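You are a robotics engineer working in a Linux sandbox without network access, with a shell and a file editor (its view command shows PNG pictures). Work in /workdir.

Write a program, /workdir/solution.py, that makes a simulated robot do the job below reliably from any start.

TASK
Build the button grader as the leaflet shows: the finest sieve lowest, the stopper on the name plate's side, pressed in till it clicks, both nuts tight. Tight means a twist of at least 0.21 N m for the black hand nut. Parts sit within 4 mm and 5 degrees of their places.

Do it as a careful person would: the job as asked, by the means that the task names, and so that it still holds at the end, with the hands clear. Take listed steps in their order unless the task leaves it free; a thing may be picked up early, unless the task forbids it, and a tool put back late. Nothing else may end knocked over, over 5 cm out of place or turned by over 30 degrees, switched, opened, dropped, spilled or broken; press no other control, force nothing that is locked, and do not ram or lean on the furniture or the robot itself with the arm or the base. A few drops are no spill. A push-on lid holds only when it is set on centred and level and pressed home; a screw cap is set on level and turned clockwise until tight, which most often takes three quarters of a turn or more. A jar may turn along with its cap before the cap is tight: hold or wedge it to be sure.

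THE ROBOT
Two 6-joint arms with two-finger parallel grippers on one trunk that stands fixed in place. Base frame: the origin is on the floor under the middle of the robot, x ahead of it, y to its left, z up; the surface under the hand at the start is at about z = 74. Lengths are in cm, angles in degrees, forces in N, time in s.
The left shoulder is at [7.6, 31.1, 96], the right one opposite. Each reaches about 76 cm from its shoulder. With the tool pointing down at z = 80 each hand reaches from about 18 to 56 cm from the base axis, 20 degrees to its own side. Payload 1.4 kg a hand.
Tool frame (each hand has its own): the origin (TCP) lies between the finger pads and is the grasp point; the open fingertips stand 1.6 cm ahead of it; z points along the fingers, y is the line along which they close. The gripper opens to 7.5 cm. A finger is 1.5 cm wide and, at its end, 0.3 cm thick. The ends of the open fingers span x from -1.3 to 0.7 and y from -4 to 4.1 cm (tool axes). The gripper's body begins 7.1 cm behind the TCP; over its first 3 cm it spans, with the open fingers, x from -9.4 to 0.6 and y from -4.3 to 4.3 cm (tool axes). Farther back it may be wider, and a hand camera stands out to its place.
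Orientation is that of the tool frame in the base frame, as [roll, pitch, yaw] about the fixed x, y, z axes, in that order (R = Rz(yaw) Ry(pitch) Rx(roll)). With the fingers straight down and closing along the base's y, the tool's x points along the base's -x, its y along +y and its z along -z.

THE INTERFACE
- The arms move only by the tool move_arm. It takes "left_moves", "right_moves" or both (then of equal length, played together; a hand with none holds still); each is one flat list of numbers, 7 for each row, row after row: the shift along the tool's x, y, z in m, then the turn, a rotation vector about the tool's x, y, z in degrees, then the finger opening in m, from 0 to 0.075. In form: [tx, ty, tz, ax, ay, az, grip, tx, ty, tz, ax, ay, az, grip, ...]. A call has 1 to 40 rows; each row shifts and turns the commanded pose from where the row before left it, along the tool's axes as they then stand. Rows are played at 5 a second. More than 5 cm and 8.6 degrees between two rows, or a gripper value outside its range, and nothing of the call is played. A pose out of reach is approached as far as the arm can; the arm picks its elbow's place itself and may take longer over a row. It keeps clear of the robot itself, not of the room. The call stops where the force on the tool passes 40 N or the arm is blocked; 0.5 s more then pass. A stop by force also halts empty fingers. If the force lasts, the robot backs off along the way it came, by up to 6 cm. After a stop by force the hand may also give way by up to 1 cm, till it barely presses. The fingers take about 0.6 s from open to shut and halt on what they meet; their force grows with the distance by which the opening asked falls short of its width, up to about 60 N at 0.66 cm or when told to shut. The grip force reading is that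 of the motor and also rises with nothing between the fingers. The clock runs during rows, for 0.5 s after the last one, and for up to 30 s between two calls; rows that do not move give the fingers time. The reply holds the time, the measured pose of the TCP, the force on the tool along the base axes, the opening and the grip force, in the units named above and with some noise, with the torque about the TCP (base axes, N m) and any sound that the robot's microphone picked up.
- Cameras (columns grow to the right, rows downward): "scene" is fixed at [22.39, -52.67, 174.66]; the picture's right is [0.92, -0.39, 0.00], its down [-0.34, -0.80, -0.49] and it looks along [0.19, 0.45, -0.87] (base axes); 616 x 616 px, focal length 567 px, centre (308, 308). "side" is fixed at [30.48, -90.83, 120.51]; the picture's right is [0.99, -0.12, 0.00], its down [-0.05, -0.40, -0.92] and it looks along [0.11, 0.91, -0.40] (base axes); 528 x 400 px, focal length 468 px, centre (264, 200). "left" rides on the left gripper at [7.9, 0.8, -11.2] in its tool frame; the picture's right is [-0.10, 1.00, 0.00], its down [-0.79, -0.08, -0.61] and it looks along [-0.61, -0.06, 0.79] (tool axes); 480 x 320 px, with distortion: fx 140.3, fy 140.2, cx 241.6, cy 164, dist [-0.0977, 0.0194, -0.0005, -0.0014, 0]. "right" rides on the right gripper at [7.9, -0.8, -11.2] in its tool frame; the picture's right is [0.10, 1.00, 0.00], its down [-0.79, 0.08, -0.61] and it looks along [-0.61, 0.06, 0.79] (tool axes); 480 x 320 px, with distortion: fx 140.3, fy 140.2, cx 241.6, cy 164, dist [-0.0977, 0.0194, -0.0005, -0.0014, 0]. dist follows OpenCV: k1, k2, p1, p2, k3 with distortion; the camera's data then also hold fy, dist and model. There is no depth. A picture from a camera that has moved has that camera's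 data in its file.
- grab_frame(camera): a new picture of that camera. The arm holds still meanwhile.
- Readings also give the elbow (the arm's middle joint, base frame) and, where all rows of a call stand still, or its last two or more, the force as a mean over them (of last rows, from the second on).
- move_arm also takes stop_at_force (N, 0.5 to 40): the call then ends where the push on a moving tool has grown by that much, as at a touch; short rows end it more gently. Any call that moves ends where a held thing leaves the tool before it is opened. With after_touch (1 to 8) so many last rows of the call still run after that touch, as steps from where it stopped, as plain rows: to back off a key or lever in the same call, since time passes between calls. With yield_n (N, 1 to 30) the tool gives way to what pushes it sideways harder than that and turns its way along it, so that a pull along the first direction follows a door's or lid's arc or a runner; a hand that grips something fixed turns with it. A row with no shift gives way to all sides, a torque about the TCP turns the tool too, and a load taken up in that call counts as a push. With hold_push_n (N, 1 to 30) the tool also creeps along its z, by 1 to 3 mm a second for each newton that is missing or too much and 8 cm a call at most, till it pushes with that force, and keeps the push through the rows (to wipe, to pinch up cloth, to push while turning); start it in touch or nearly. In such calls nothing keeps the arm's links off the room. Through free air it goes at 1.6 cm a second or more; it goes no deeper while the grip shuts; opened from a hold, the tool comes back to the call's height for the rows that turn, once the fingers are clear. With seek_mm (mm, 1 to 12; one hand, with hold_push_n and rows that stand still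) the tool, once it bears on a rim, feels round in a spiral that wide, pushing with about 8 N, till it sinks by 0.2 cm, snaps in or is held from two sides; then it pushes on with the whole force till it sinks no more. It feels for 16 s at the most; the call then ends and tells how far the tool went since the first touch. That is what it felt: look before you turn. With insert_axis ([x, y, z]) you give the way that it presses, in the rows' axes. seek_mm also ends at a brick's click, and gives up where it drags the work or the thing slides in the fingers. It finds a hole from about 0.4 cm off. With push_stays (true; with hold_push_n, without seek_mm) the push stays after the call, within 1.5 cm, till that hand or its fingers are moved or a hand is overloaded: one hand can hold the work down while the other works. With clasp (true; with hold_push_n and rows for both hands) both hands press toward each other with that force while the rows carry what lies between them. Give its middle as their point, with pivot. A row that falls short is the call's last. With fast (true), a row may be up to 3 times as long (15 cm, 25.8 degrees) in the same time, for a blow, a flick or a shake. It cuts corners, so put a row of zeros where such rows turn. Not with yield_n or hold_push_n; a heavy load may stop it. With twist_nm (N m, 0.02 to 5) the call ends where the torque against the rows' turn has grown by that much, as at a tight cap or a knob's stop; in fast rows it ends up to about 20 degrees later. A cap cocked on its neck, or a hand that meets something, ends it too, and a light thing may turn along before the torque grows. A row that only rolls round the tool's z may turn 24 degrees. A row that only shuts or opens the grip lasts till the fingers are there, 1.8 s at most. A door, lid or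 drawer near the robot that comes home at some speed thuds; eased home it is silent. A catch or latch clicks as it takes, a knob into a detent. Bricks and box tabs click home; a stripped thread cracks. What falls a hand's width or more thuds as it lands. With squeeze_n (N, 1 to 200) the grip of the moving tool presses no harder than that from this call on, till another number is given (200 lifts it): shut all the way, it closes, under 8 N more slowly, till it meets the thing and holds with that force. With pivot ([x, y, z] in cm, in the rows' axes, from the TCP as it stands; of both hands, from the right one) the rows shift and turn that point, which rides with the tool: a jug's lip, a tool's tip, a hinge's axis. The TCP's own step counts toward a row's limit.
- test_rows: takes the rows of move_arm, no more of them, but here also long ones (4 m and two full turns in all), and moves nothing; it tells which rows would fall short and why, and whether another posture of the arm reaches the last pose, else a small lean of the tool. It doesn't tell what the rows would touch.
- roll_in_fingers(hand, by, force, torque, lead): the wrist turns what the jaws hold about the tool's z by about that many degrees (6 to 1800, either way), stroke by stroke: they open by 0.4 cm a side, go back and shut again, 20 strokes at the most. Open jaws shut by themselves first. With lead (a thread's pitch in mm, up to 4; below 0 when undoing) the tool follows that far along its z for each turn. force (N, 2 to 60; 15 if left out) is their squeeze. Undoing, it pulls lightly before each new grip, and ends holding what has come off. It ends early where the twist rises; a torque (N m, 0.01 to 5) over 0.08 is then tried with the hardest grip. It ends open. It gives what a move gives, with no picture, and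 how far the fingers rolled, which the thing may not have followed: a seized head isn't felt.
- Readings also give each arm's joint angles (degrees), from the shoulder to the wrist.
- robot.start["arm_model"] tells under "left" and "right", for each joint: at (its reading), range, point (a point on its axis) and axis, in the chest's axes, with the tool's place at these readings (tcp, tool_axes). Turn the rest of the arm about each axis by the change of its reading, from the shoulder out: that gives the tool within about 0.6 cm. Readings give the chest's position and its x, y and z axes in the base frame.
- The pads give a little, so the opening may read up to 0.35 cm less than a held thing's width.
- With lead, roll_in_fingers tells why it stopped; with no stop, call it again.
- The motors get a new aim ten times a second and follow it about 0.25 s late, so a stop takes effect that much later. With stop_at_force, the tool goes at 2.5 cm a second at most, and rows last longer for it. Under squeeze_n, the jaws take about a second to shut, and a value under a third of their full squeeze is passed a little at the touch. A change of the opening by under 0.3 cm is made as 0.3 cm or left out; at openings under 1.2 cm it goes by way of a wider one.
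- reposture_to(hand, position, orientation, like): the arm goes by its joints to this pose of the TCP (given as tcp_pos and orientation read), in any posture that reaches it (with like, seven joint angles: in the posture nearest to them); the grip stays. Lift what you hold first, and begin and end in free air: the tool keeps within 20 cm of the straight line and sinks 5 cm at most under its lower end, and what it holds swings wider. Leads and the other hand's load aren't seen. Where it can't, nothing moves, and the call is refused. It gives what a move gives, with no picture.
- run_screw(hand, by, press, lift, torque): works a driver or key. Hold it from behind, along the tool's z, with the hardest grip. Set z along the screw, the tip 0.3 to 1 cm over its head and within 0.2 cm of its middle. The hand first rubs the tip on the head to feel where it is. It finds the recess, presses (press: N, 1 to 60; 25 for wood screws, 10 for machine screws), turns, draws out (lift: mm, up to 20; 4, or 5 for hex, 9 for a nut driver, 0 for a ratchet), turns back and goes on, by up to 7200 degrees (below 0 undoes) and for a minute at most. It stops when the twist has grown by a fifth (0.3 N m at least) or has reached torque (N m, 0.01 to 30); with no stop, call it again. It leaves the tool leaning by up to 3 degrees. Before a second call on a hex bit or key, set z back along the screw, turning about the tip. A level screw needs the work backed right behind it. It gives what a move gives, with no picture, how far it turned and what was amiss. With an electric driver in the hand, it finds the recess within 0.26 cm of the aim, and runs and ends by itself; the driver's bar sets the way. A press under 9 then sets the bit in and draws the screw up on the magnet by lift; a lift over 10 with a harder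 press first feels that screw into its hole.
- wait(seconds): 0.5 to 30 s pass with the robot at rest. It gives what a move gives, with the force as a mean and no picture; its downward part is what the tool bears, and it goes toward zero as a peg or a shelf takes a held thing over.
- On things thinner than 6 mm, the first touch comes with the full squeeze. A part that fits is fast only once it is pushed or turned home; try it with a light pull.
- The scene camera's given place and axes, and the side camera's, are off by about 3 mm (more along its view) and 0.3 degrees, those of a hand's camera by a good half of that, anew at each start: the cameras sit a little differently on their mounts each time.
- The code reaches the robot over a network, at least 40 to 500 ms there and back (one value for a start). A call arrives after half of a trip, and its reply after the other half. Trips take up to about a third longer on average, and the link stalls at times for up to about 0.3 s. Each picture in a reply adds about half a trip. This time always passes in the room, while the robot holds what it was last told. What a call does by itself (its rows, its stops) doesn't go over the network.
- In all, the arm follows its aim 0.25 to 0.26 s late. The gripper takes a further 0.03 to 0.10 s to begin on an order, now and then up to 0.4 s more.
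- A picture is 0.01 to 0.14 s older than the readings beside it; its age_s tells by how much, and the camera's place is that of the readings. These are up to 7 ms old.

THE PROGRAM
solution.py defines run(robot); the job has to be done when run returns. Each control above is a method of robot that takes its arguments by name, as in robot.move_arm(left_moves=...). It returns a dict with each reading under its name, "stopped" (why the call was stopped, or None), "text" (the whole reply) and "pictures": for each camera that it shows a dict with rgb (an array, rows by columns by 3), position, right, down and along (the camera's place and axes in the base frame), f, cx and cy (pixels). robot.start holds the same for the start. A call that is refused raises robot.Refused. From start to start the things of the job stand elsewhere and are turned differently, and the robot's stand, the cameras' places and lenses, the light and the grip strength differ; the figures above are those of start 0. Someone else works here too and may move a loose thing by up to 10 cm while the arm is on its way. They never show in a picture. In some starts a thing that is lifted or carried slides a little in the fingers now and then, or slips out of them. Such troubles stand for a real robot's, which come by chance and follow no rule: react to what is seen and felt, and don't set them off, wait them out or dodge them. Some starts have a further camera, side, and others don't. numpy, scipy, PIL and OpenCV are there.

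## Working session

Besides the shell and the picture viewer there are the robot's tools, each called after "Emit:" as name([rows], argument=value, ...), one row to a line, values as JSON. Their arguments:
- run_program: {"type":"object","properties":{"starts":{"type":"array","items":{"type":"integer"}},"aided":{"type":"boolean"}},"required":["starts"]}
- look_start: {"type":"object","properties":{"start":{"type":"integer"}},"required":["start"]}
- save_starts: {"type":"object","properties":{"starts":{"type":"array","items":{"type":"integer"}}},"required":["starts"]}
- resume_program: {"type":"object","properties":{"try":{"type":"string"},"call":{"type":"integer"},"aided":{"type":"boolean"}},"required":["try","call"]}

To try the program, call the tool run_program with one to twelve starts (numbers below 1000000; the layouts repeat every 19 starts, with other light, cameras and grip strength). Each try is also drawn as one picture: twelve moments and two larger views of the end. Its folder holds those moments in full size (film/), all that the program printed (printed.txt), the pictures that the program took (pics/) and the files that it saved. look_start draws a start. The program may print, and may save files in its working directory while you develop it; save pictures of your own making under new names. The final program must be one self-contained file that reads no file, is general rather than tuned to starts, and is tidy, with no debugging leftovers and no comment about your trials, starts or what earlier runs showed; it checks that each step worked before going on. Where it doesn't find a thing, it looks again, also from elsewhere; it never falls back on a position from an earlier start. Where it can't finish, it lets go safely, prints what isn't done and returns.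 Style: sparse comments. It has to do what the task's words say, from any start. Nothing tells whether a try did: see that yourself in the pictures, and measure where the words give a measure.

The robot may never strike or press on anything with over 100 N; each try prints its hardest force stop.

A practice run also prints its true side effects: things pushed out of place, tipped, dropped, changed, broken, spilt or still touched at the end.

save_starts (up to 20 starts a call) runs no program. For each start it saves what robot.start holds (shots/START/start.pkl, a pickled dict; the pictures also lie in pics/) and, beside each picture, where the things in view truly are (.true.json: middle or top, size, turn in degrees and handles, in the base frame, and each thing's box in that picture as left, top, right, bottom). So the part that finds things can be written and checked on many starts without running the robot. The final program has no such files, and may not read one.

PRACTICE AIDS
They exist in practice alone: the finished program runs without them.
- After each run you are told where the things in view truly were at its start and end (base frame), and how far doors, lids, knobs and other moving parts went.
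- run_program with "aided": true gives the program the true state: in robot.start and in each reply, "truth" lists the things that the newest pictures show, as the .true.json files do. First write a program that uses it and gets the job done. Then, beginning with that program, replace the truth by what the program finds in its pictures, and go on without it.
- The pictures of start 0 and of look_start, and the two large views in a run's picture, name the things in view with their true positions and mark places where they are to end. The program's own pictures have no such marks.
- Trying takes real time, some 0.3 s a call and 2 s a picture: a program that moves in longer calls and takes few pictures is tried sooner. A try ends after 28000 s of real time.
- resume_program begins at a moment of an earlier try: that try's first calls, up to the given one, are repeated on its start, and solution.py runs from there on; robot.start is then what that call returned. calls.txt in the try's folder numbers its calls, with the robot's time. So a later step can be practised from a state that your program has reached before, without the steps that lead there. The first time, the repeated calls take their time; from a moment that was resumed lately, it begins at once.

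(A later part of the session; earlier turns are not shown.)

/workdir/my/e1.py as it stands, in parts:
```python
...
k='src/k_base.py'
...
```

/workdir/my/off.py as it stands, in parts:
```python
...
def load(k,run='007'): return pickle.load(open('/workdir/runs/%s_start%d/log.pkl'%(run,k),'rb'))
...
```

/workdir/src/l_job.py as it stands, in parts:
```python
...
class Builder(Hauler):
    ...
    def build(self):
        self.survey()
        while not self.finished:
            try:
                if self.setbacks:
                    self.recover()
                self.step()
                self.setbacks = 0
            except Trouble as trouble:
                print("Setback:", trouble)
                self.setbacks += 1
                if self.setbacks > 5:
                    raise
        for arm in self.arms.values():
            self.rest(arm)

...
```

```bash
cd /workdir; sed -n 185,230p runs/076_start216/calls.txt | cut -c1-330; grep -n "def slide" -A22 src/i_moves.py; grep -n "def reach" -A28 src/i_moves.py;  grep -n "def withdraw" -A22 src/i_moves.py
```

```text
185 410.6 s move_arm
186 410.9 s grab_frame
187 415.8 s move_arm
188 416.0 s grab_frame
189 421.3 s move_arm
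190 421.6 s grab_frame
191 425.6 s move_arm
192 425.8 s grab_frame
193 428.5 s move_arm
194 428.8 s grab_frame
195 447.1 s move_arm
196 448.1 s move_arm
197 448.4 s grab_frame
198 450.2 s move_arm
199 451.4 s move_arm
200 453.3 s move_arm
201 458.7 s move_arm
202 460.5 s move_arm
203 460.7 s grab_frame
204 461.1 s grab_frame
205 461.5 s grab_frame
206 480.6 s move_arm
207 480.9 s grab_frame
208 498.0 s move_arm
209 498.3 s grab_frame
210 514.6 s move_arm
211 514.9 s grab_frame
212 515.2 s grab_frame
213 534.3 s move_arm
214 534.6 s grab_frame
215 550.3 s move_arm
216 552.1 s move_arm
217 552.3 s grab_frame
218 558.5 s move_arm
219 568.2 s move_arm
220 569.2 s move_arm
221 569.4 s grab_frame
222 571.5 s move_arm
223 573.2 s move_arm
224 578.5 s move_arm
225 580.2 s move_arm
226 580.5 s grab_frame
227 580.9 s grab_frame
228 581.2 s grab_frame
229 601.7 s move_arm
230 602.0 s grab_frame
90:    def slide(self, arm, T, pace=0.4, free=True):
91-        self.play(arm, arm.route([coordinates(T)], pace), free)
92-
93-    def rest(self, arm):
94-        if norm(arm.place - mirrored(arm, REST)) > 6:
95-            self.travel(arm, tool_poses(mirrored(arm, REST)))
96-        if arm.adrift:
97-            self.anchor(arm)
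98-
99-    def anchor(self, arm):
100-        """A call that ends early leaves the commanded pose only roughly known; this sets it to where the arm stands."""
101-        name, now = arm.name, self.world.listen(self.robot.wait(seconds=0.5))
102-        place, angles, joints = (list(now[f"{name}_{key}"]) for key in ("tcp_pos", "orientation", "joint angles"))
103-        with contextlib.suppress(self.robot.Refused):
104-            arm.read(self.world.listen(self.robot.reposture_to(hand=name, position=place, orientation=angles, like=joints)))
105-            arm.command, arm.adrift = read_pose(now, name), False
106-            arm.forget()
107-
108-    def survey(self):
109-        world = self.world
110-        large = [kind for kind in KIT if SHAPES[kind].radius > 3 and kind != "bar"]
111-        world.look("scene")
112-        world.search(large, 1)
63:    def reach(self, arm, T, within=0.15, weights=EVEN):
64-        """Goes straight to a pose near by and corrects till the tool is there."""
65-        if arm.trim(T, weights)[1] > 0.8:
66-            self.slide(arm, T, 0.4)
67-        for _ in range(5):
68-            q, error = arm.trim(T, weights)
69-            if error < within or np.allclose(q, arm.linkage.q):
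70-                break
71-            if error > 2.5:
72-                arm.adrift = True
73-                raise Trouble(f"the {arm.name} hand is held back")
74-            self.play(arm, [q])
75-
76-    def travel(self, arm, T, opening=None):
77-        """Goes round things to a pose; the fingers take their new opening where they are first clear."""
78-        load = None if arm.held is None else load_points(arm.held.kind, arm.held.T)
79-        planner = Planner(self.world, arm)
80-        route = arm.route(planner.path(coordinates(T), max(arm.width, opening or 0), load), 1.0 if load is None else 0.7)
81-        if opening is not None:
82-            q = np.array([arm.linkage.q] + route)
83-            gaps = np.min([planner.room(q, width)[0] for width in np.linspace(arm.width, opening, 3)], 0)
84-            clear = np.argmax(np.minimum(gaps, 1.0))
85-            if clear:
86-                self.play(arm, route[:clear])
87-            arm.grip, route = opening, route[clear:]
88-        self.play(arm, route)
89-
90-    def slide(self, arm, T, pace=0.4, free=True):
91-        self.play(arm, arm.route([coordinates(T)], pace), free)
```

View /workdir/runs/076_start216/film.png

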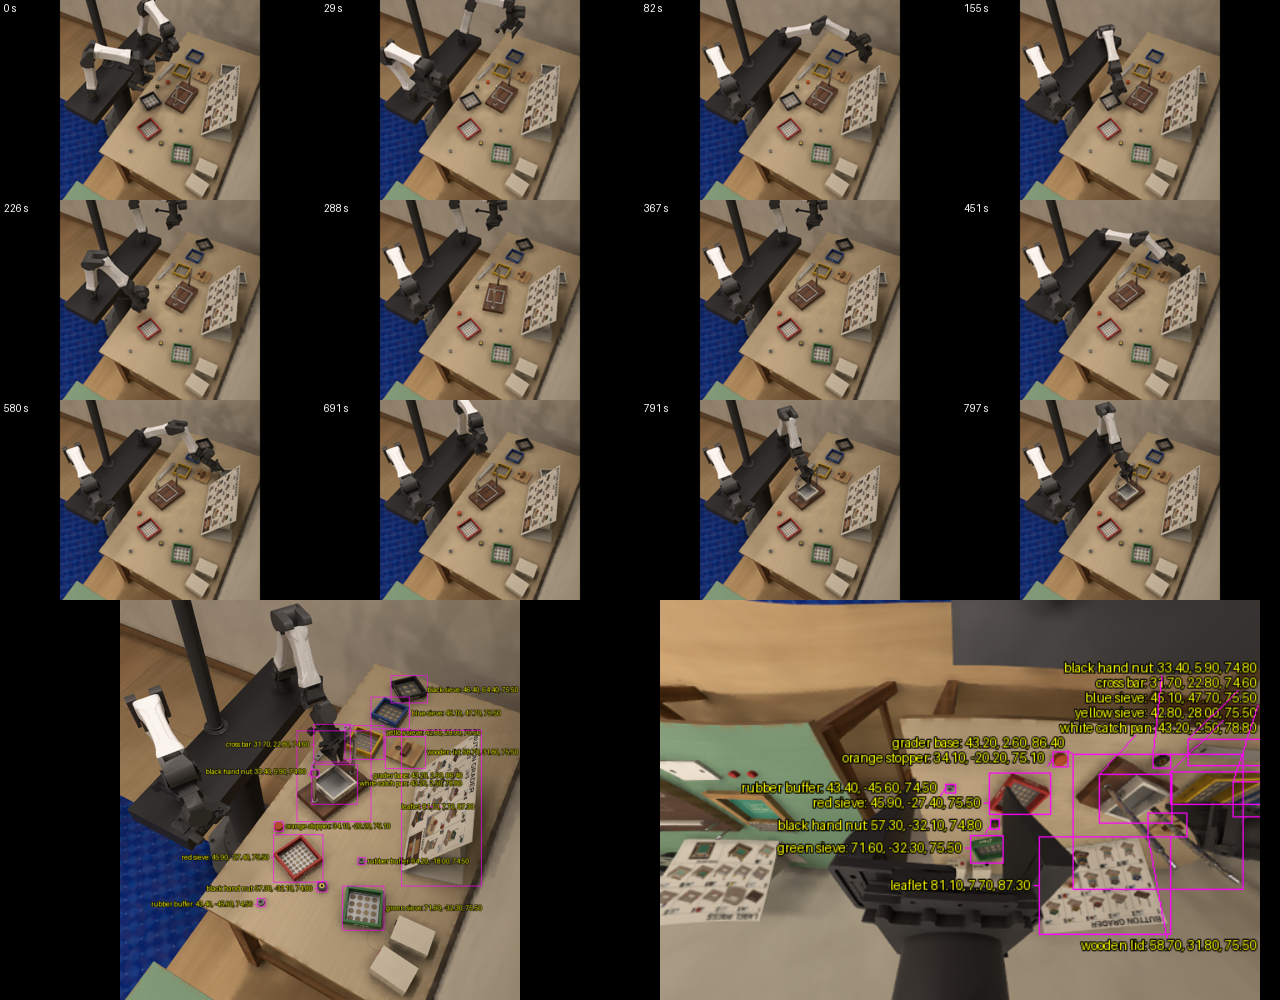

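```bash
cd /workdir; cat src/g_world.py
```

```text
# ---------------------------------------------------------------- the room as the robot knows it

FLAT = np.array([1, 1, 0.02, 0.1, 0.1, 3])
FREE = np.array([1, 1, 1, 4, 4, 4])
WIDE, NARROW = (20, 12, 7, 4, 2.5), (8, 4, 2.5)
MISTAKES = dict(bar=(pose((2.5, 0, 0)), pose((-2.5, 0, 0))), lid=(flat(0, 0, 0, 90), flat(0, 0, 0, -90)))
# A small part fits its outline a little too well on its side, and not well enough on its head.
HANDICAP = {0: 0, 90: -0.25, 180: 0.4}
Fit = collections.namedtuple("Fit", "score merit thing")
MAP_X, MAP_Y = np.arange(0.0, 100), np.arange(-70.0, 90)
# The shelf that carries the arms.
SHELF_EDGE, SHELF_TOP = 16.0, 85.6
SHELF = Body(shape=Shape(hulls=[slab((0, SHELF_EDGE), (-43, 43), (79.6, SHELF_TOP))]))


class World:
    def __init__(self, robot):
        self.robot, self.belief, self.things, self.views = robot, Belief(), [], []
        self.arms = {name: Arm(name, self.belief, robot.start) for name in HANDS}
        self.cameras = {name: arm.camera for name, arm in self.arms.items()}
        for name, picture in robot.start["pictures"].items():
            if name not in self.cameras:
                self.cameras[name] = Body(camera_pose(picture))
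                self.belief.reset(self.cameras[name], (0.4, 0.4, 0.7, 0.35, 0.35, 0.35))
        self.table = self.tall = self.support = None
        self.lost, self.latched = {}, False

    @property
    def scene(self):
        return self.things + [SHELF] + [body for arm in self.arms.values() for body in (arm.hand, *arm.limbs(arm.linkage.q))]

    @property
    def standing(self):
        return [thing for thing in self.things if thing.chain()[-1].kind]

    def all(self, kind):
        return [thing for thing in self.things if thing.kind == kind]

    def other(self, arm):
        return self.arms["left" if arm.name == "right" else "right"]

    def hang(self, thing, parent, W, sigma):
        thing.parent, thing.T = parent, W if parent is None else inv(parent.W) @ W
        self.belief.reset(thing, sigma)

    def listen(self, reply):
        """Notes the sounds of the stopper going in and coming loose."""
        for sound in re.findall(r"\b(snap|click|pop)", reply["text"].partition("heard")[2]):
            self.latched = sound != "pop"
        return reply

    def look(self, *names):
        """Takes pictures and fits all known things to them; returns the views and each thing's support."""
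        views = [View(self.listen(self.robot.grab_frame(camera=name))["pictures"][name], self.cameras[name]) for name in names]
        self.support = {}
        if self.things:
            doubt = max(self.belief.doubt(view.camera, self.things[0])[3:].max() for view in views)
            self.support = self.belief.fit(views, self.things, self.scene, WIDE if doubt > 1.2 else NARROW)
        for name, view in zip(names, views):
            view.measure_light(self.scene)
            self.views.append((name, view, view.camera.W, {arm: (arm.linkage.q, arm.hand.shape) for arm in self.arms.values()}))
        del self.views[:-20]
        return views, self.support

    def recall(self, count):
        """The last views with the arms as they then stood; those of the survey are placed anew."""
        recalled = []
        for name, view, W, postures in self.views[-count:]:
            hands = {arm.name: Body(arm.frames(q)[-1], shape=shape) for arm, (q, shape) in postures.items()}
            if self.table is None:
                W = hands[name].W @ self.cameras[name].T if name in hands else self.cameras[name].W
            view = copy.copy(view)
            limbs = [limb for arm, (q, _) in postures.items() for limb in arm.limbs(q)]
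            view.camera, view.robot = Body(W), [*hands.values(), *limbs, SHELF]
            recalled.append(view)
        return recalled

    def judge(self, kind, W, views, still, free=False):
        """The best fit that begins at W or at a place easily mistaken for it."""
        fits = [fit_alone(Body(W, kind=kind), views, still, free)]
        if fits[0].score > 0.5:
            fits += [fit_alone(Body(fits[0].thing.W @ T, kind=kind), views, still, free) for T in MISTAKES.get(kind, ())]
        return max(fits, key=lambda fit: fit.merit + 0.1 * (fit is fits[0]))

    def has_rival(self, thing):
        """Whether the last view shows the thing better at another place."""
        views, still = self.recall(1), [other for other in self.standing if other is not thing]
        own = self.judge(thing.kind, thing.W, views, still)
        off = inv(own.thing.W) @ thing.W
        if norm(off[:3, 3]) > 0.8 or thing.kind == "lid" and abs(yaw_of(off)) > 45:
            return True
        rivals = [self.judge(thing.kind, W, views, still) for _, W in candidates(views, thing.kind, still, 2)
                  if norm((W - thing.W)[:3, 3]) < 14]
        return any(rival.score > max(own.score + 0.1, 1) and norm((rival.thing.W - own.thing.W)[:3, 3]) > 0.6 for rival in rivals)

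    def turn_round(self, thing, views):
        """Settles which way round the name plate or the lid's hole is."""
        turned = Body(thing.W @ flat(0, 0, 0, 180), kind=thing.kind)
        still = [other for other in self.standing if other is not thing]
        if sum(view.prefers(still + [turned], still + [thing], thing)[0] for view in views) > 0:
            self.hang(thing, None, turned.W, 0.2 * freedom(thing))

    def flat_fits(self, kind, views):
        fits, still = [], self.standing
        for first, W in candidates(views, kind, still, 3):
            if all(norm((W - fit.thing.W)[:3, 3]) > 2 or fit.score < 1 for fit in fits):
                fits.append(self.judge(kind, W, sharpest(views, W, first), still))
                if len(fits) == 10 or sum(fit.score > 1.5 for fit in fits) == KIT[kind] - len(self.all(kind)):
                    break
        return fits

    def free_fit(self, kind, views, lost, more):
        """The best fit for a thing that was lost, and may have come to rest on its side or on other things."""
        still, places, random = self.standing, [lost], np.random.default_rng(len(views))
        if SHAPES[kind].radius > 3:
            places += more + tumbled(sharpest(views, flat(*lost[:2, 3], TABLE)), kind, still, self.table, lost[:3, 3])
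        else:
            places += [T for W in more for T in attitudes(kind, W, 90)]
        fits = [self.judge(kind, W, sharpest(views, W), still, True) for W in places]
        for k in range(24 * (SHAPES[kind].radius > 3)):
            W = sorted(fits, key=lambda fit: -fit.merit)[k % 3].thing.W @ twist(random.normal(0, FREE * (1.3, 1.3, 1, 2, 2, 1)))
            fits.append(fit_alone(Body(W, kind=kind), sharpest(views, W), still, True))
        W = max(fits, key=lambda fit: fit.merit).thing.W
        start = flat(*W[:2, 3], TABLE, yaw_of(W)) if on_table(W) else W
        return self.judge(kind, start, sharpest(views, W), still, not on_table(W))

    def settle(self, thing):
        """Decides from the last views whether a small part stands, lies or is on its head."""
        kind, still = thing.kind, [other for other in self.standing if other is not thing]
        views, ranked = self.recall(3), []
        for lean in (0, 90, 180)[:2 + (kind == "stopper")]:
            for W in attitudes(kind, thing.W, lean):
                fit = self.judge(kind, self.judge(kind, W, views, still).thing.W, views, still)
                ranked.append(fit._replace(merit=fit.merit + HANDICAP[lean]))
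        best = max(ranked, key=lambda fit: fit.merit).thing
        self.hang(thing, None, best.W, 0.7 * freedom(best))

    def weed(self, count):
        """Drops the things that the last views do not bear out."""
        views = self.recall(count)
        for thing in list(self.things):
            others = [other for other in self.things if other is not thing]
            if fit_alone(Body(thing.W, kind=thing.kind), sharpest(views, thing.W), others, False).score < 0.6:
                self.things = others

    def search(self, kinds, count, least=1.0):
        """Looks in the last views for the missing things of these kinds."""
        views = self.recall(count)
        for kind in (kind for kind in kinds if len(self.all(kind)) < KIT[kind]):
            fits = sorted(self.flat_fits(kind, views), key=lambda fit: -fit.merit)
            if kind in self.lost and not (fits and fits[0].score > 1.5):
                free = self.free_fit(kind, views, self.lost[kind], [fit.thing.W for fit in fits[:2]])
                fits = [free] if SHAPES[kind].radius > 3 else sorted(fits + [free], key=lambda fit: -fit.merit)
            for score, _, thing in fits:
                twins = self.all(kind)
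                if score > least and len(twins) < KIT[kind] and all(norm((thing.W - twin.W)[:3, 3]) > 2 for twin in twins):
                    self.things.append(thing)
                    self.belief.reset(thing, 0.7 * freedom(thing))
                    if kind in ("base", "lid"):
                        self.turn_round(thing, views)

    def map_table(self):
        """Where the bare table is, and how far each spot is from tall things behind the work."""
        P = grid(MAP_X, MAP_Y, TABLE)
        yes, no = np.zeros((2,) + P.shape[:2])
        for view in self.recall(len(self.views)):
            tone, shown = view.sample(P)
            weight = shown * view.bare_table(P, self.things) / norm(P - view.camera.W[:3, 3]) ** 2
            like = likeness(tone * (0.7, 1, 1), PAINT["table"]) > 0.25
            yes, no = yes + weight * like, no + weight * ~like
        table = yes > 0.6 * no
        for thing in self.things:
            table |= (np.abs(apply(inv(thing.W), P)[..., :2]) < thing.shape.high[:2] + 0.5).all(-1)
        foreign = cv2.morphologyEx(np.uint8(~table), cv2.MORPH_OPEN, np.ones((6, 6)))
        self.table = cv2.distanceTransform(1 - foreign, cv2.DIST_L2, 5) - 1
        self.tall = cv2.distanceTransform(1 - foreign * (P[..., 0] > 50), cv2.DIST_L2, 5) - 0.5


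def on_table(W):
    return W[2, 3] < TABLE + 0.6 and lean_of(W) < 3


def fallen(W, lean=55):
    return W[2, 3] < TABLE + 3 and lean_of(W) > lean


def tipped_over(kind, lean):
    """A part tipped about its x axis, against the spot on which it rests."""
    _, radius, top = SHAPES[kind].high
    return pose((radius * np.sin(np.radians(lean)) + top * max(-np.cos(np.radians(lean)), 0)) * UP, rot((lean, 0, 0)))


def attitudes(kind, W, lean):
    """The ways in which a small part can rest at this lean where it is seen."""
    middle = SHAPES[kind].middle
    poses = [flat(0, 0, TABLE, yaw) @ tipped_over(kind, lean) for yaw in range(0, 360, 45 if lean == 90 else 360)]
    return [shifted(T, (apply(W, middle) - apply(T, middle)) * (1, 1, 0)) for T in poses]


def freedom(thing):
    return (FLAT if on_table(thing.W) else FREE) * (1, 1, 1, 1, 1, 1.5 * (thing.shape.radius > 3))


def fit_alone(thing, views, still, free):
    """Fits a proposed thing, flat or free to lean; its score is over 1 where edges and colours both agree."""
    own, scene, edges = Belief(), still + [thing], np.zeros(2)
    level = thing if free else Body(pose(thing.W[:3, 3]))
    turns = 1.5 if thing.shape.radius > 3 else 3 * (45 < lean_of(thing.W) < 135 and not free)
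    own.reset(thing, np.zeros(6))
    own.loosen(thing, 2 * (FREE if free else FLAT) * (1, 1, 1, 1, 1, turns), about=level)
    for k, some in enumerate([views] if free else [[view] for view in views]):
        own.loosen(thing, 0.15 * FLAT, about=level)
        edges += own.fit(some, [thing], scene, (4, 2.5) if k else (10, 6, 4, 2.5))[thing]
    colours = sum(view.prefers(scene, still, thing) for view in views)
    scores = edges[1] / (edges[0] + 8) / 0.45, colours[0] / (colours[1] + 10) / 0.2
    return Fit(min(scores), 2 * scores[0] + min(scores[1], 2), thing)


def sharpest(views, W, first=None):
    return sorted(views, key=lambda view: blur(view, W) * (view is not first))[:4]


def blur(view, W):
    """Centimetres to a pixel at a place; huge where the view does not hold it."""
    Q = apply(inv(view.camera.W), W[:3, 3])
    return norm(Q) / view.focal[0] if Q[2] > 2 and view.inside(view.lens(Q)) else 1e3


def lookup(chart, P):
    i, j = (np.clip(np.round(P[..., k] - axis[0]).astype(int), 0, len(axis) - 1) for k, axis in enumerate((MAP_X, MAP_Y)))
    return chart[i, j]
```

```bash
cd /workdir; cat src/i_moves.py src/j_parts.py
```

```text
# ---------------------------------------------------------------- moving

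# Places of the left hand from which it surveys the table; the right hand's are mirrored.
SURVEY = ((24, 30, 101, 0, 6), (31, 11, 103, -35, 12), (40, 17, 103, -80, 22), (52, 27, 102, -5, 36),
          (40, 40, 101, 75, 16), (33, 50, 99, 15, 8))
REST = (24, 42, 100, 5, 8)
# What errors in x, y, z and about them count for.
EVEN = (1, 1, 0.7, 0.08, 0.08, 0.1)


def mirrored(arm, place):
    return np.r_[place, 0] * (1, arm.side, 1, arm.side, 1, 1)


class Mover:
    def __init__(self, robot):
        self.robot, self.world = robot, World(robot)
        self.arms, self.belief = self.world.arms, self.world.belief

    def play(self, arm, route, free=True, force=(0, 0, 0), **options):
        """Plays a route of joint angles; free says that the hand touches nothing. Returns why it stopped, if it did."""
        before, rows = arm.linkage.q, np.array(arm.rows(route, force), float)
        for some in np.split(rows, range(40, len(rows), 40)):
            moves = {arm.name + "_moves": (some / (100, 100, 100, 1, 1, 1, 100)).ravel().tolist()}
            reply = self.world.listen(self.robot.move_arm(**moves, **options))
            stopped, touched = reply["stopped"], "leant on" in reply["text"]
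            short = re.search(r"out of reach.*?row (\d+)", reply["text"])
            for row in some[:int(short[1])] if short else some:
                arm.command = arm.command @ twist(row[:6])
            if stopped or touched or short:
                break
        arm.read(reply, route)
        self.world.other(arm).read(reply)
        if stopped:
            arm.command = read_pose(reply, arm.name)
        if stopped or touched or short:
            arm.forget()
            arm.adrift = True
        elif free and len(route):
            arm.learn(before)
        if short and len(route) and norm(route[-1] - arm.linkage.q) > 6:
            arm.failed.append(arm.place)
            raise Trouble(f"the {arm.name} hand fell short")
        if touched:
            raise Trouble("an arm touched something")
        if stopped and not ("twist_nm" in options and "torque" in stopped):
            raise Trouble(f"a move was stopped: {stopped}")
        return stopped

    def grip(self, arm, opening, squeeze=200):
        arm.grip = opening
        self.world.views.clear()
        self.play(arm, [], squeeze_n=squeeze)
        width = opening
        for _ in range(3):
            if abs(arm.width - width) < 0.1:
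                break
            width = arm.width
            self.play(arm, [])

    def reach(self, arm, T, within=0.15, weights=EVEN):
        """Goes straight to a pose near by and corrects till the tool is there."""
        if arm.trim(T, weights)[1] > 0.8:
            self.slide(arm, T, 0.4)
        for _ in range(5):
            q, error = arm.trim(T, weights)
            if error < within or np.allclose(q, arm.linkage.q):
                break
            if error > 2.5:
                arm.adrift = True
                raise Trouble(f"the {arm.name} hand is held back")
            self.play(arm, [q])

    def travel(self, arm, T, opening=None):
        """Goes round things to a pose; the fingers take their new opening where they are first clear."""
        load = None if arm.held is None else load_points(arm.held.kind, arm.held.T)
        planner = Planner(self.world, arm)
        route = arm.route(planner.path(coordinates(T), max(arm.width, opening or 0), load), 1.0 if load is None else 0.7)
        if opening is not None:
            q = np.array([arm.linkage.q] + route)
            gaps = np.min([planner.room(q, width)[0] for width in np.linspace(arm.width, opening, 3)], 0)
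            clear = np.argmax(np.minimum(gaps, 1.0))
            if clear:
                self.play(arm, route[:clear])
            arm.grip, route = opening, route[clear:]
        self.play(arm, route)

    def slide(self, arm, T, pace=0.4, free=True):
        self.play(arm, arm.route([coordinates(T)], pace), free)

    def rest(self, arm):
        if norm(arm.place - mirrored(arm, REST)) > 6:
            self.travel(arm, tool_poses(mirrored(arm, REST)))
        if arm.adrift:
            self.anchor(arm)

    def anchor(self, arm):
        """A call that ends early leaves the commanded pose only roughly known; this sets it to where the arm stands."""
        name, now = arm.name, self.world.listen(self.robot.wait(seconds=0.5))
        place, angles, joints = (list(now[f"{name}_{key}"]) for key in ("tcp_pos", "orientation", "joint angles"))
        with contextlib.suppress(self.robot.Refused):
            arm.read(self.world.listen(self.robot.reposture_to(hand=name, position=place, orientation=angles, like=joints)))
            arm.command, arm.adrift = read_pose(now, name), False
            arm.forget()

    def survey(self):
        world = self.world
        large = [kind for kind in KIT if SHAPES[kind].radius > 3 and kind != "bar"]
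        world.look("scene")
        world.search(large, 1)
        for arm in self.arms.values():
            clear = arm.place + (-2, 0, max(0, 101 - arm.place[2]), 0, 0, 0)
            self.play(arm, arm.route([clear, mirrored(arm, SURVEY[0])]))
        for arm in self.arms.values():
            for place in SURVEY:
                self.play(arm, arm.route([mirrored(arm, place)]))
                world.look(arm.name)
                if len(world.things) < 3:
                    world.search(large, 1)
            self.play(arm, arm.route([mirrored(arm, REST)]))
        world.look("scene")
        world.weed(13)
        world.search(KIT, 13)
        for thing in world.all("base") + world.all("lid"):
            world.turn_round(thing, world.recall(13))
        world.map_table()


# ---------------------------------------------------------------- picking and placing

SEATS = [(kind, pose((0, 0, 3.3 + PITCH * k))) for k, kind in enumerate(TRAYS)] \
    + [("lid", pose((0, 0, 18.3))), ("stopper", pose((0, HOLE_Y, 18.85))), ("bar", pose((0, 0, ROD_SHOULDER)))] \
    + [(kind, pose((s * ROD_X, 0, z))) for kind, z in (("buffer", 22.7), ("nut", 23.7)) for s in (1, -1)]
# Heights over its seat: where a part that is out of line is stopped, and below which it has surely entered.
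ENTRY = dict(dict.fromkeys(NESTING, (0.5, 0.25)), stopper=(0.8, 0.6), bar=(3.2, 2.85), buffer=(2.0, 1.65), nut=(1.0, 0.84))
# The gap under a part that counts as seated; the bar rocks on the lid's handle till the nuts are on.
PLAY = dict(dict.fromkeys(NESTING, 0.25), stopper=0.55, bar=0.9, buffer=0.65, nut=0.55)
# Offsets along the hand camera's line of sight, where it judges worst.
PROBES = (0, 0, 0.2, -0.2, 0.4, -0.4)
HOVER = 4.5
PRESS = 27
# Tipped farther back than this, the fingers meet the table with their broad side.
BACKWARD = np.sin(np.radians(33))
CORNERS = np.array([(1, 1), (1, -1), (-1, 1), (-1, -1)])
# How a held thing may give in the fingers, along and about the tool's axes.
SLIDE = np.array([0.1, 0.03, 0.1, 0.3, 1.5, 0.3])
Move = collections.namedtuple("Move", "cost arm pick place")


def spread(thing, shift, lean, turn, height=None):
    return np.array([shift, shift, shift if height is None else height, lean, lean, turn * (thing.shape.radius > 3)])


def seen(support, least=0.3):
    wanted, got = support
    return got > least * wanted + 1


def gap_under(thing, G):
    """How far the highest part of a thing is over its place."""
    off = inv(G) @ thing.W
    return off[2, 3] + np.abs(off[2, :2]) @ thing.shape.high[:2] * (thing.shape.radius > 3)


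def tipped(corner, offset, height, lean):
    """A tray or lid over its seat with one corner of its foot lowest, and shifted toward that corner."""
    pivot, axis = np.r_[4.8 * corner, 0], unit(np.cross(UP, np.r_[corner, 0]))
    return pose(pivot + np.r_[offset * corner, height], rot(lean * axis)) @ pose(-pivot)


def cheapest(options):
    return min((entry[0] for entry in options.values()), default=np.inf)


def best_move(picks, places):
    moves = [Move(picks[key][0] + places[key][0], key[0], picks[key][1], places[key][1]) for key in picks if key in places]
    return min(moves, key=lambda move: move.cost, default=Move(np.inf, None, None, None))


class Handler(Mover):
    def __init__(self, robot):
        super().__init__(robot)
        self.base, self.built, self.came_from = None, [], None

    @property
    def loose(self):
        return [thing for thing in self.world.things if thing.parent is None and thing is not self.base]

    @property
    def stack(self):
        return [thing for thing in self.built if thing.kind in NESTING]

    def goal(self, kind, seat):
        """A part's seat, shifted toward the middle of the part that it nests in."""
        if not self.stack or kind not in NESTING + ("stopper",):
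            return self.base.W @ seat
        T = self.stack[-1].T
        return self.base.W @ flat(*T[:2, 3], 0, 0.6 * yaw_of(T)) @ seat

    def options(self, kind, W, things, rise=HOVER, turning=False, skews=(0,), push=0):
        """The ways in which either hand can hold a thing at W."""
        found = {}
        for arm in self.arms.values():
            planner = Planner(self.world, arm, things, False, push)
            costs = planner.stroke_costs(W, rise) if turning else planner.grasp_costs(kind, W, rise, skews)
            found.update({(arm, family): entry for family, entry in costs.items()})
        return found

    def pick_options(self, thing):
        found = self.options(thing.kind, thing.W, self.others(thing))
        if cheapest(found) > 7 and thing.shape.radius > 3:
            found = self.options(thing.kind, thing.W, self.others(thing), skews=(0, 12, -12, 24, -24))
        return found

    def seat_options(self, kind, G, things):
        if kind == "stopper":
            things = [Body(thing.W, kind="handle") if thing.kind == "lid" else thing for thing in things]
        push = PRESS * (kind == "stopper" and not self.world.latched)
        return self.options(kind, G, things, ENTRY[kind][0] + 1.0, kind == "nut", push=push)

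    def others(self, thing):
        return [other for other in self.world.things if other is not thing]

    def spots(self, thing, things, count):
        """Free places on the table, most of them where both hands reach."""
        planner, random, found = Planner(self.world, self.arms["left"], things, False), np.random.default_rng(len(self.built)), []
        for attempt in range(1500):
            centre = thing.W[:2, 3] if attempt % 3 == 2 else (36, 0)
            W = flat(*random.normal(centre, np.array([7, 12]) * (1 + attempt / 500)), TABLE, random.uniform(0, 360))
            if 22 < W[0, 3] < 62 and planner.clear(thing.kind, W):
                found.append(W)
                if len(found) == count:
                    break
        return found

    def best_detour(self, thing, picks, places, later=(), keep_free=()):
        """The best place at which to set a thing down on its way, with the move that takes it there."""
        things, best = self.others(thing), (np.inf, None, None)
        for k, W in enumerate(self.spots(thing, things + list(keep_free), 40)):
            here = self.options(thing.kind, W, things + list(later))
            first = best_move(picks, here)
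            onward = best_move(here, places).cost if places else cheapest(here)
            cost = first.cost + min(onward, 40 + 0.3 * norm(W[:2, 3] - (36, 0)))
            if cost < best[0]:
                best = (cost, first, W)
            if k >= 12 and best[0] < cheapest(picks) + 12:
                break
        return best

    def sight(self, arm, thing, sigma, *cameras):
        """Measures a thing anew; returns its support."""
        self.belief.loosen(thing, sigma)
        return self.world.look(arm.name, *cameras)[1][thing]

    def forget(self, thing):
        if thing in self.built or thing is self.base and self.built:
            return
        self.world.things.remove(thing)
        if thing is not self.base:
            G = self.goal(*SEATS[len(self.built)])
            self.world.lost[thing.kind] = G if norm((G - thing.W)[:2, 3]) < 1.5 else thing.W

    def lose(self, thing, why):
        self.forget(thing)
        raise Trouble(f"the {thing.kind} {why}")

    def pick(self, thing, move):
        """Takes a thing, whose axes are first renamed to suit the grasp at its goal."""
        arm, grasp, world = move.arm, move.place, self.world
        approach = askew(grasp.T, move.pick.skew)
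        doubt = spread(thing, 0.15, 0.1, 0.6, 0.02) if on_table(thing.W) else spread(thing, 0.5, 2.5, 2.5)
        world.hang(thing, None, thing.W @ move.pick.T @ inv(grasp.T), doubt)
        self.rest(world.other(arm))
        world.views.clear()
        arm.failed.append(coordinates(thing.W @ approach))
        self.travel(arm, over(thing.W @ approach, HOVER), move.pick.opening)
        for height in (2.3, 0):
            support = self.sight(arm, thing, spread(thing, 0.05, 0, 0.2, 0), *["scene"] * (not on_table(thing.W)))
            if not seen(support) or height and on_table(thing.W) and world.has_rival(thing):
                self.lose(thing, "is not where it was")
            self.reach(arm, over(thing.W @ approach, height), 0.12 + 0.04 * height)
        self.grip(arm, 0, 6 if thing.kind == "buffer" else 200)
        if abs(arm.width - grasp.width) > 0.4:
            self.lose(thing, "was not gripped")
        thing.T = thing.W @ approach @ inv(grasp.T)
        self.sight(arm, thing, np.maximum(spread(thing, 0.15, 0.15, 1.8, 0.015) * (1 + abs(move.pick.skew) / 10), doubt))
        arm.held, self.came_from = thing, thing.W
        world.hang(thing, arm.hand, thing.W, spread(thing, 0.06, 1.0, 0.7))
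        arm.failed.pop()
        arm.unsettle(2)
        self.withdraw(arm, HOVER - 0.5)
        self.check_hold(arm)

    def check_hold(self, arm, *cameras, share=1.0):
        """Measures how the held thing lies in the fingers."""
        thing, world = arm.held, self.world
        if arm.width < 0.4:
            arm.held = None
            self.lose(thing, "has slipped out")
        if thing.shape.radius > 3:
            self.belief.loosen(thing, share * SLIDE, about=arm.hand)
        else:
            self.belief.loosen(thing, spread(thing, 0.04 * share ** 2, share, 0, 0.15 * share))
        views, support = world.look(arm.name, *cameras)
        if share == 1 and thing.shape.radius > 3 and not seen(support[thing], 0.6):
            own, twin = Belief(), Body(thing.T, arm.hand, thing.kind)
            own.reset(twin, np.zeros(6))
            own.loosen(twin, 4 * SLIDE, about=arm.hand)
            wanted, got = own.fit(views, [twin], self.others(thing) + [twin, arm.hand], WIDE)[twin]
            if got > support[thing][1] + 0.2 * wanted:
                thing.T = twin.T
                self.belief.loosen(thing, 2 * SLIDE, about=arm.hand)
                support = self.belief.fit(views, world.things, world.scene, NARROW)
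        return support[thing]

    def carry(self, arm, G, height):
        self.travel(arm, raised(G, height) @ inv(arm.held.T))
        self.check_hold(arm, "scene")
        if not seen(sum(self.world.support[thing] for thing in [self.base] + self.built), 0.25):
            self.lose(self.base, "is not where it was")

    def let_go(self, arm, parent):
        thing, arm.held = arm.held, None
        if thing:
            self.world.hang(thing, parent, thing.W, spread(thing, 0.08, 0.6, 0.8))
        self.grip(arm, min(arm.width + 1.7, 7.5))
        arm.unsettle(2)

    def withdraw(self, arm, height=3.2):
        """Draws the hand up, and tips it as far as it must to stay within the joints' range."""
        place = coordinates((over if arm.place[2] < SHELF_TOP else raised)(arm.hand.W, height))
        T = tool_poses(place + np.outer((0, 3, -3, 6, -6, 9, -9, 12), (0, 0, 0, 0, 1, 0)))
        self.slide(arm, T[np.argmax(np.minimum(slack(arm.angles(T)), 0))], 0.5)

    def set_down(self, arm, W):
        thing = arm.held
        self.travel(arm, raised(W, 3) @ inv(thing.T))
        self.check_hold(arm, "scene")
        self.reach(arm, raised(W, 0.7) @ inv(thing.T), 0.25)
        self.slide(arm, raised(W, -0.15) @ inv(thing.T), 0.2, False)
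        self.let_go(arm, None)
        self.world.hang(thing, None, flat(*thing.W[:2, 3], TABLE, yaw_of(thing.W)), spread(thing, 0.2, 0.1, 1.5, 0.02))
        self.withdraw(arm)
        if not seen(self.sight(arm, thing, np.zeros(6))):
            self.lose(thing, "did not stay where it was set down")

    def plan_righting(self, thing):
        """The move that turns a fallen part so far that it tips on toward its foot, or first lays it where that can be done."""
        kind, things, period = thing.kind, self.others(thing), LOOKS[thing.kind][2]
        if lean_of(thing.W) > 135:
            now, then, yaws = 180, 105, range(0, 360, max(period, 15))
        else:
            upward = np.degrees(np.arctan2(-thing.W[2, 0], thing.W[2, 1]))
            now, then, yaws = 90, 40 if kind == "bar" else 22, [period * round(upward / period)]
        spots, ways = self.spots(thing, things, 40), list(itertools.product(self.arms.values(), fallen_grasps(kind, now)))
        places = np.array([W @ tipped_over(kind, lean) for lean in (then, now) for W in spots]
                          + [thing.W @ flat(0, 0, 0, yaw) for yaw in yaws])
        costs = []
        for arm, grasp in ways:
            T = places @ grasp.T
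            cost = grasp.cost + Planner(self.world, arm, things, False).pose_costs(grasp.opening, T, over(T, HOVER))
            costs.append(np.where(T[:, 2, 0] < BACKWARD, cost, np.inf))
        righting, laying, picking = np.split(np.array(costs), (len(spots), 2 * len(spots)), 1)
        onward = 10 + (laying + righting.min(1, keepdims=True, initial=np.inf)).min(0)
        total = picking.min(1, keepdims=True) + np.c_[righting, laying + onward]
        if not np.isfinite(total).any():
            raise Trouble(f"found no way to set the {kind} upright")
        way, place = np.unravel_index(total.argmin(), total.shape)
        arm, grasp = ways[way]
        return Move(0, arm, grasp._replace(T=flat(0, 0, 0, yaws[picking[way].argmin()]) @ grasp.T), grasp), places[place]

    def turn_over(self, thing):
        move, W = self.plan_righting(thing)
        arm = move.arm
        self.pick(thing, move)
        self.travel(arm, raised(W, 3) @ inv(thing.T))
        self.check_hold(arm, "scene")
        self.reach(arm, raised(W, 0.25) @ inv(thing.T), 0.25)
        self.let_go(arm, None)
        self.slide(arm, arm.hand.W @ pose((0, 0, -3)))
        self.withdraw(arm)
        self.forget(thing)

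    def plan_fetch(self, kind, seat, detours=0):
        """The cost of bringing a part to its seat, the part, the first move and, if it goes by the table, the place."""
        parts = [thing for thing in self.loose if thing.kind == kind]
        parts = [thing for thing in parts if not on_table(thing.W)] or parts
        places = self.seat_options(kind, self.goal(kind, seat), self.others(parts[0]))
        picks = {thing: self.pick_options(thing) for thing in parts}
        thing = min(parts, key=lambda part: (best_move(picks[part], places).cost, cheapest(picks[part])))
        move = best_move(picks[thing], places)
        if move.cost > cheapest(picks[thing]) + cheapest(places) + 5 + 4 * detours:
            cost, first, W = self.best_detour(thing, picks[thing], places)
            if cost + 3 < move.cost:
                return cost, thing, first, W
        return move.cost, thing, move, None

    def fetch(self, kind, seat, plan):
        for detours in range(1, 5):
            _, thing, move, W = plan
            if not move.arm:
                break
            self.pick(thing, move)
            if W is None:
                return move.arm
            self.set_down(move.arm, W)
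            plan = self.plan_fetch(kind, seat, detours)
        raise Trouble(f"found no way to bring the {kind} to its seat")

    def wiggle(self, arm, G, radius, turn, rows=24):
        """Leads the held thing round a place in a dying spiral."""
        k = np.arange(rows + 1)
        ways = np.c_[radius * np.cos(0.8 * k), radius * np.sin(0.8 * k), 0 * k, turn * np.sin(1.15 * k)] * (1 - k[:, None] / rows)
        self.play(arm, [arm.angles(G @ flat(*way) @ inv(arm.held.T)) for way in ways], False)

    def middle(self):
        """The middle of the base; once both nuts are on, the point between them, which is seen from as near as the lid."""
        nuts = [thing.T[:2, 3] for thing in self.built if thing.kind == "nut"]
        return np.mean(nuts, 0) if len(nuts) == 2 else np.zeros(2)

    def worst_offset(self, top, seat):
        offsets = np.array([thing.T[:2, 3] for thing in self.stack] + [(inv(self.base.W @ seat) @ top.W)[:2, 3]])
        return max(offsets - self.middle(), key=norm)

    def centre(self, arm, thing, seat, within=0.26):
        """Works the stack into line by its top part, which the hand grips."""
        for _ in range(3):
            worst = self.worst_offset(thing, seat)
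            if norm(worst) < within:
                break
            top = Body(inv(arm.hand.W) @ thing.W, arm.hand, thing.kind)
            for share in (-0.06 * len(self.stack), 0.05):
                G = self.base.W @ flat(*self.middle() + share * np.clip(worst / 0.25, -1, 1), 0) @ seat
                way = unit((G - top.W)[:3, 3] * (1, 1, 0))
                for push in (0.5, 1.5, 3, 4.5, 6):
                    down = 0.7 + 8 * np.clip(gap_under(top, G) - 0.1, 0, 0.3)
                    self.play(arm, [arm.angles(G @ inv(top.T))] * 2, False, push * way - down * UP)
                    if (G - top.W)[:3, 3] @ way < 0.08:
                        break
            self.play(arm, [arm.linkage.q] * 2, False)
            self.measure_stack(arm, 0.15)

    def loosen_stack(self, shift):
        for thing in self.stack:
            self.belief.loosen(thing, spread(thing, shift, 0, 4 * shift, 0))

    def measure_stack(self, arm, shift):
        self.loosen_stack(shift)
        if arm.held:
            self.check_hold(arm, "scene")
        else:
            self.world.look(arm.name, "scene")

    def nest(self, arm, seat):
        """Dips one corner of a tray or lid into the opening, draws it against both walls, and lays it level."""
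        thing = arm.held

        def aim(*tip):
            return self.goal(thing.kind, seat) @ tipped(corner, *tip) @ inv(thing.T)

        self.carry(arm, self.goal(thing.kind, seat), 2.0)
        G, tried = self.goal(thing.kind, seat), np.zeros(4)
        for _ in range(6):
            stages = [np.array([G @ tipped(corner, *tip) @ inv(thing.T) for corner in CORNERS])
                      for tip in ((-0.3, 1.2, 4.5), (0.25, 0.1, 4.5))]
            costs = np.minimum(Planner(self.world, arm).pose_costs(arm.width, *stages), 30)
            k = np.argmin(costs + tried + 5 * CORNERS @ (inv(self.base.W) @ G)[:2, 3])
            corner, tried[k] = CORNERS[k], tried[k] + 3
            for _ in range(3):
                self.reach(arm, aim(-0.35, 1.1, 4.5))
                self.check_hold(arm, "scene", share=0.3)
                if arm.trim(aim(-0.35, 1.1, 4.5), EVEN)[1] < 0.25:
                    break
            self.slide(arm, aim(-0.35, 0.0, 4.5), 0.15, False)
            way = [aim(*tip) for tip in ((0.25, 0.0, 4.5), (0.25, -0.15, 2), (0.2, -0.25, 0), (0, -0.2, 0))]
            self.play(arm, arm.route(np.repeat(coordinates(np.array(way)), 2, 0), 0.15), False)
            for wiggled in (False, True):
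                self.measure_stack(arm, 0.05)
                if gap_under(thing, self.goal(thing.kind, seat)) < 0.3:
                    return self.centre(arm, thing, seat)
                if not wiggled:
                    self.wiggle(arm, raised(self.goal(thing.kind, seat), -0.15), 0.4, 2.5)
            self.slide(arm, raised(arm.hand.W, 1.4), 0.3)
        raise Trouble(f"the {thing.kind} would not go in")

    def enter(self, arm, seat):
        """Lines the held part up in free air and lowers it; where it lands on a rim, feels round and tries close by."""
        thing = arm.held
        blocked, entered = ENTRY[thing.kind]
        weights = (1, 1, 0.4, 0.05, 0.05, 0.16 if thing.kind == "bar" else 0.02)

        def aim(height):
            G = self.goal(thing.kind, seat)
            return shifted(G, probe * unit((G - arm.camera.W)[:3, 3] * (1, 1, 0)) + height * UP)

        self.carry(arm, self.goal(thing.kind, seat), blocked + 1.2)
        for k, probe in enumerate(PROBES):
            for _ in range(4):
                self.reach(arm, aim(blocked + 0.5) @ inv(thing.T), 0.07, weights)
                self.check_hold(arm, *["scene"] * (k > 0), share=0.3)
                if arm.trim(aim(blocked + 0.5) @ inv(thing.T), weights)[1] < 0.12:
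                    break
            q = arm.trim(aim(entered - 0.35) @ inv(thing.T), weights)[0]
            self.play(arm, np.linspace(arm.linkage.q, q, 5)[1:], False)
            for wiggled in (False, True):
                self.check_hold(arm, share=0.3)
                if gap_under(thing, self.goal(thing.kind, seat)) < entered:
                    off = (self.goal(thing.kind, seat) - thing.W)[:3, 3] * (1, 1, 0)
                    thing.T = inv(arm.hand.W) @ shifted(thing.W, off * np.clip(1 - 0.1 / (norm(off) + 1e-6), 0, 1))
                    return
                if not wiggled:
                    self.wiggle(arm, aim(entered - 0.2), 0.3, 1.2)
            self.slide(arm, aim(blocked + 0.9) @ inv(thing.T), 0.3, False)
        raise Trouble(f"the {thing.kind} would not go in")

    def seated(self, thing, seat):
        G = self.goal(thing.kind, seat)
        off = inv(G) @ thing.W
        turned = thing.shape.radius > 3 and abs(yaw_of(off)) > 3
        return gap_under(thing, G) < PLAY[thing.kind] and norm(off[:2, 3]) < 0.4 and not turned

    def sits(self, arm, thing, seat):
        """Checks a part that was let go, which may have dropped the last bit onto its seat."""
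        wanted, got = support = self.sight(arm, thing, spread(thing, 0.03, 0.2, 0.2), "scene")
        if not self.seated(thing, seat):
            W = thing.W
            self.world.hang(thing, self.base, self.goal(thing.kind, seat), spread(thing, 0.2, 1, 1.5))
            support = self.sight(arm, thing, np.zeros(6), "scene")
            if support[1] / (support[0] + 1) < got / (wanted + 1) - 0.02:
                self.world.hang(thing, self.base, W, spread(thing, 0.2, 1, 1.5))
        return seen(support, 0.1 if thing.kind == "buffer" else 0.3) and self.seated(thing, seat)
```

```bash
cd /workdir; for d in runs/053_* runs/054_* runs/074_*; do [ -f $d/printed.txt ] && echo "$(basename $d): $(grep -v 'is built' $d/printed.txt | sed 's/Setback: //' | tr '\n' ';' | cut -c1-150)"; done; ls shots | head -30; grep -n "def coordinates" -A14 src/*.py; grep -n "def tool_poses" -A14 src/*.py; grep -n "^def over" -A8 src/*.py
```

```text
053_start110: the red is not where it was;
053_start111: 
053_start112: 
053_start113: the green is not where it was;
053_start114: 
053_start115: 
053_start116: 
053_start117: 
053_start118: a move was stopped: stopped in row 8 (right hand): the held thing left the tool; the commanded pose is now the measured one;a move was stopped: stoppe
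053_start119: the bar is not where it was;
053_start120: the red is not where it was;
053_start121: 
054_start122: the green is not where it was;
054_start123: the stopper does not sit in its place;
054_start124: 
054_start125: the black is not where it was;
054_start126: the red is not where it was;the stopper is not where it was;the stopper is not where it was;the stopper is not where it was;the stopper is not where i
054_start127: 
054_start128: a move was stopped: stopped in row 6 (left hand): the held thing left the tool; the commanded pose is now the measured one;a move was stopped: stopped
054_start129: the nut is not where it was;
054_start130: 
054_start138: 
054_start139: 
054_start142: a move was stopped: stopped in row 16 (left hand): the held thing left the tool; the commanded pose is now the measured one;the bar is not where it wa
074_start209: the white is not where it was;
074_start210: the blue is not where it was;
074_start211: 
074_start212: the white is not where it was;
074_start213: the white is not where it was;
074_start214: 
074_start215: the blue is not where it was;
074_start216: the white is not where it was;found no way to bring the white to its seat;found no way to bring the white to its seat;found no way to bring the white 
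074_start217: 
074_start218: 
074_start219: 
074_start220: the buffer is not where it was;
0
1
10
11
12
13
14
15
16
17
18
2
3
38
39
4
40
41
42
43
44
45
46
47
48
49
5
6
7
8
src/a_head.py:104:def coordinates(T):
src/a_head.py-105-    angles = Rotation.from_matrix(T[..., :3, :3].reshape(-1, 3, 3) * (-1, 1, -1)).as_euler("ZYX", degrees=True)
src/a_head.py-106-    return np.concatenate([T[..., :3, 3], angles.reshape(T.shape[:-2] + (3,)) * (1, -1, 1)], -1)
src/a_head.py:95:def tool_poses(c):
src/a_head.py-96-    """From x, y, z, heading, tilt and side lean: fingers down, the camera behind them, tips swung forward by tilt."""
src/a_head.py-97-    c = np.asarray(c, float)
src/a_head.py-98-    T = np.zeros(c.shape[:-1] + (4, 4)) + np.eye(4)
src/a_head.py-99-    R = Rotation.from_euler("ZYX", (c[..., 3:] * (1, -1, 1)).reshape(-1, 3), degrees=True).as_matrix()
src/a_head.py-100-    T[..., :3, :3], T[..., :3, 3] = R.reshape(c.shape[:-1] + (3, 3)) * (-1, 1, -1), c[..., :3]
src/a_head.py-101-    return T
src/a_head.py-102-
src/a_head.py-103-
src/a_head.py-104-def coordinates(T):
src/a_head.py-105-    angles = Rotation.from_matrix(T[..., :3, :3].reshape(-1, 3, 3) * (-1, 1, -1)).as_euler("ZYX", degrees=True)
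src/a_head.py-106-    return np.concatenate([T[..., :3, 3], angles.reshape(T.shape[:-2] + (3,)) * (1, -1, 1)], -1)
src/h_plan.py:24:def over(T, height):
src/h_plan.py-25-    """Tool poses drawn up: straight, or along the fingers where these lean away from the camera."""
src/h_plan.py-26-    T = T.copy()
src/h_plan.py-27-    T[..., :3, 3] += height * np.where(T[..., 2:3, 0] > 0.1, T[..., :3, 2] / T[..., 2:3, 2], UP)
src/h_plan.py-28-    return T
src/h_plan.py-29-
src/h_plan.py-30-
src/h_plan.py-31-@functools.lru_cache(None)
src/h_plan.py-32-def grasps(kind):
```

```bash
cd /workdir; python3 - <<'E'
import json,glob,numpy as np,collections
res=collections.defaultdict(list)
for s in range(19):
    seen={}
    for f in glob.glob(f'shots/{s}/pics/*.true.json'):
        d=json.load(open(f))
        d=d if isinstance(d,list) else d.get('things',d)
        for t in d:
            p=t.get('middle') or t.get('top') or t.get('pos')
            seen[(t['name'],tuple(np.round(p[:2])))]=p
    for (n,_),p in seen.items():
        r=min(np.hypot(p[0]-7.6,p[1]-31.1),np.hypot(p[0]-7.6,p[1]+31.1))
        res[n].append(round(r))
for n,v in res.items(): print(n,sorted(v)[::-1][:12])
E
```

```text
Traceback (most recent call last):
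  File "<stdin>", line 10, in <module>
TypeError: 'NoneType' object is not subscriptable
```

```bash
cd /workdir; head -c 700 shots/0/pics/*scene.true.json; echo; ls shots/0/pics; python3 - <<'E'
import json,glob,numpy as np,collections
res=collections.defaultdict(list)
for s in range(19):
    seen={}
    for f in glob.glob(f'shots/{s}/pics/*.true.json'):
        d=json.load(open(f))
        d=d if isinstance(d,list) else d.get('things',d)
        for t in d:
            p=next(v for k,v in t.items() if k.startswith(('middle','top')))
            seen[(t['name'],tuple(np.round(p[:2])))]=p
    for (n,_),p in seen.items():
        r=min(np.hypot(p[0]-7.6,p[1]-31.1),np.hypot(p[0]-7.6,p[1]+31.1))
        res[n].append(round(r))
for n,v in res.items(): print(n,sorted(v)[::-1][:12])
E
```

```text
{"time_s": 0.0, "things": [{"name": "grader base", "centre": [49.3, 14.6, 86.4], "size": [23.0, 14.0, 24.8], "yaw": -84.0, "tilt": 0, "foot_top_z": [74.0, 98.8], "box": [258, 130, 357, 297]}, {"name": "white catch pan", "centre": [64.0, 55.2, 75.5], "size": [11.4, 11.4, 3.0], "yaw": 103.0, "tilt": 0, "foot_top_z": [74.0, 77.0], "box": [260, 76, 323, 127]}, {"name": "red sieve", "centre": [60.8, -7.1, 75.5], "size": [11.4, 11.4, 3.0], "yaw": 95.0, "tilt": 0, "foot_top_z": [74.0, 77.0], "box": [357, 266, 436, 338]}, {"name": "yellow sieve", "centre": [45.7, 37.6, 75.5], "size": [11.4, 11.4, 3.0], "yaw": -83.0, "tilt": 0, "foot_top_z": [74.0, 77.0], "box": [215, 143, 275, 177]}, {"name": "green
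000_left.json
000_left.png
000_left.true.json
000_right.json
000_right.png
000_right.true.json
000_scene.json
000_scene.png
000_scene.true.json
000_side.json
000_side.png
000_side.true.jsonTraceback (most recent call last):
  File "<stdin>", line 9, in <module>
StopIteration
```

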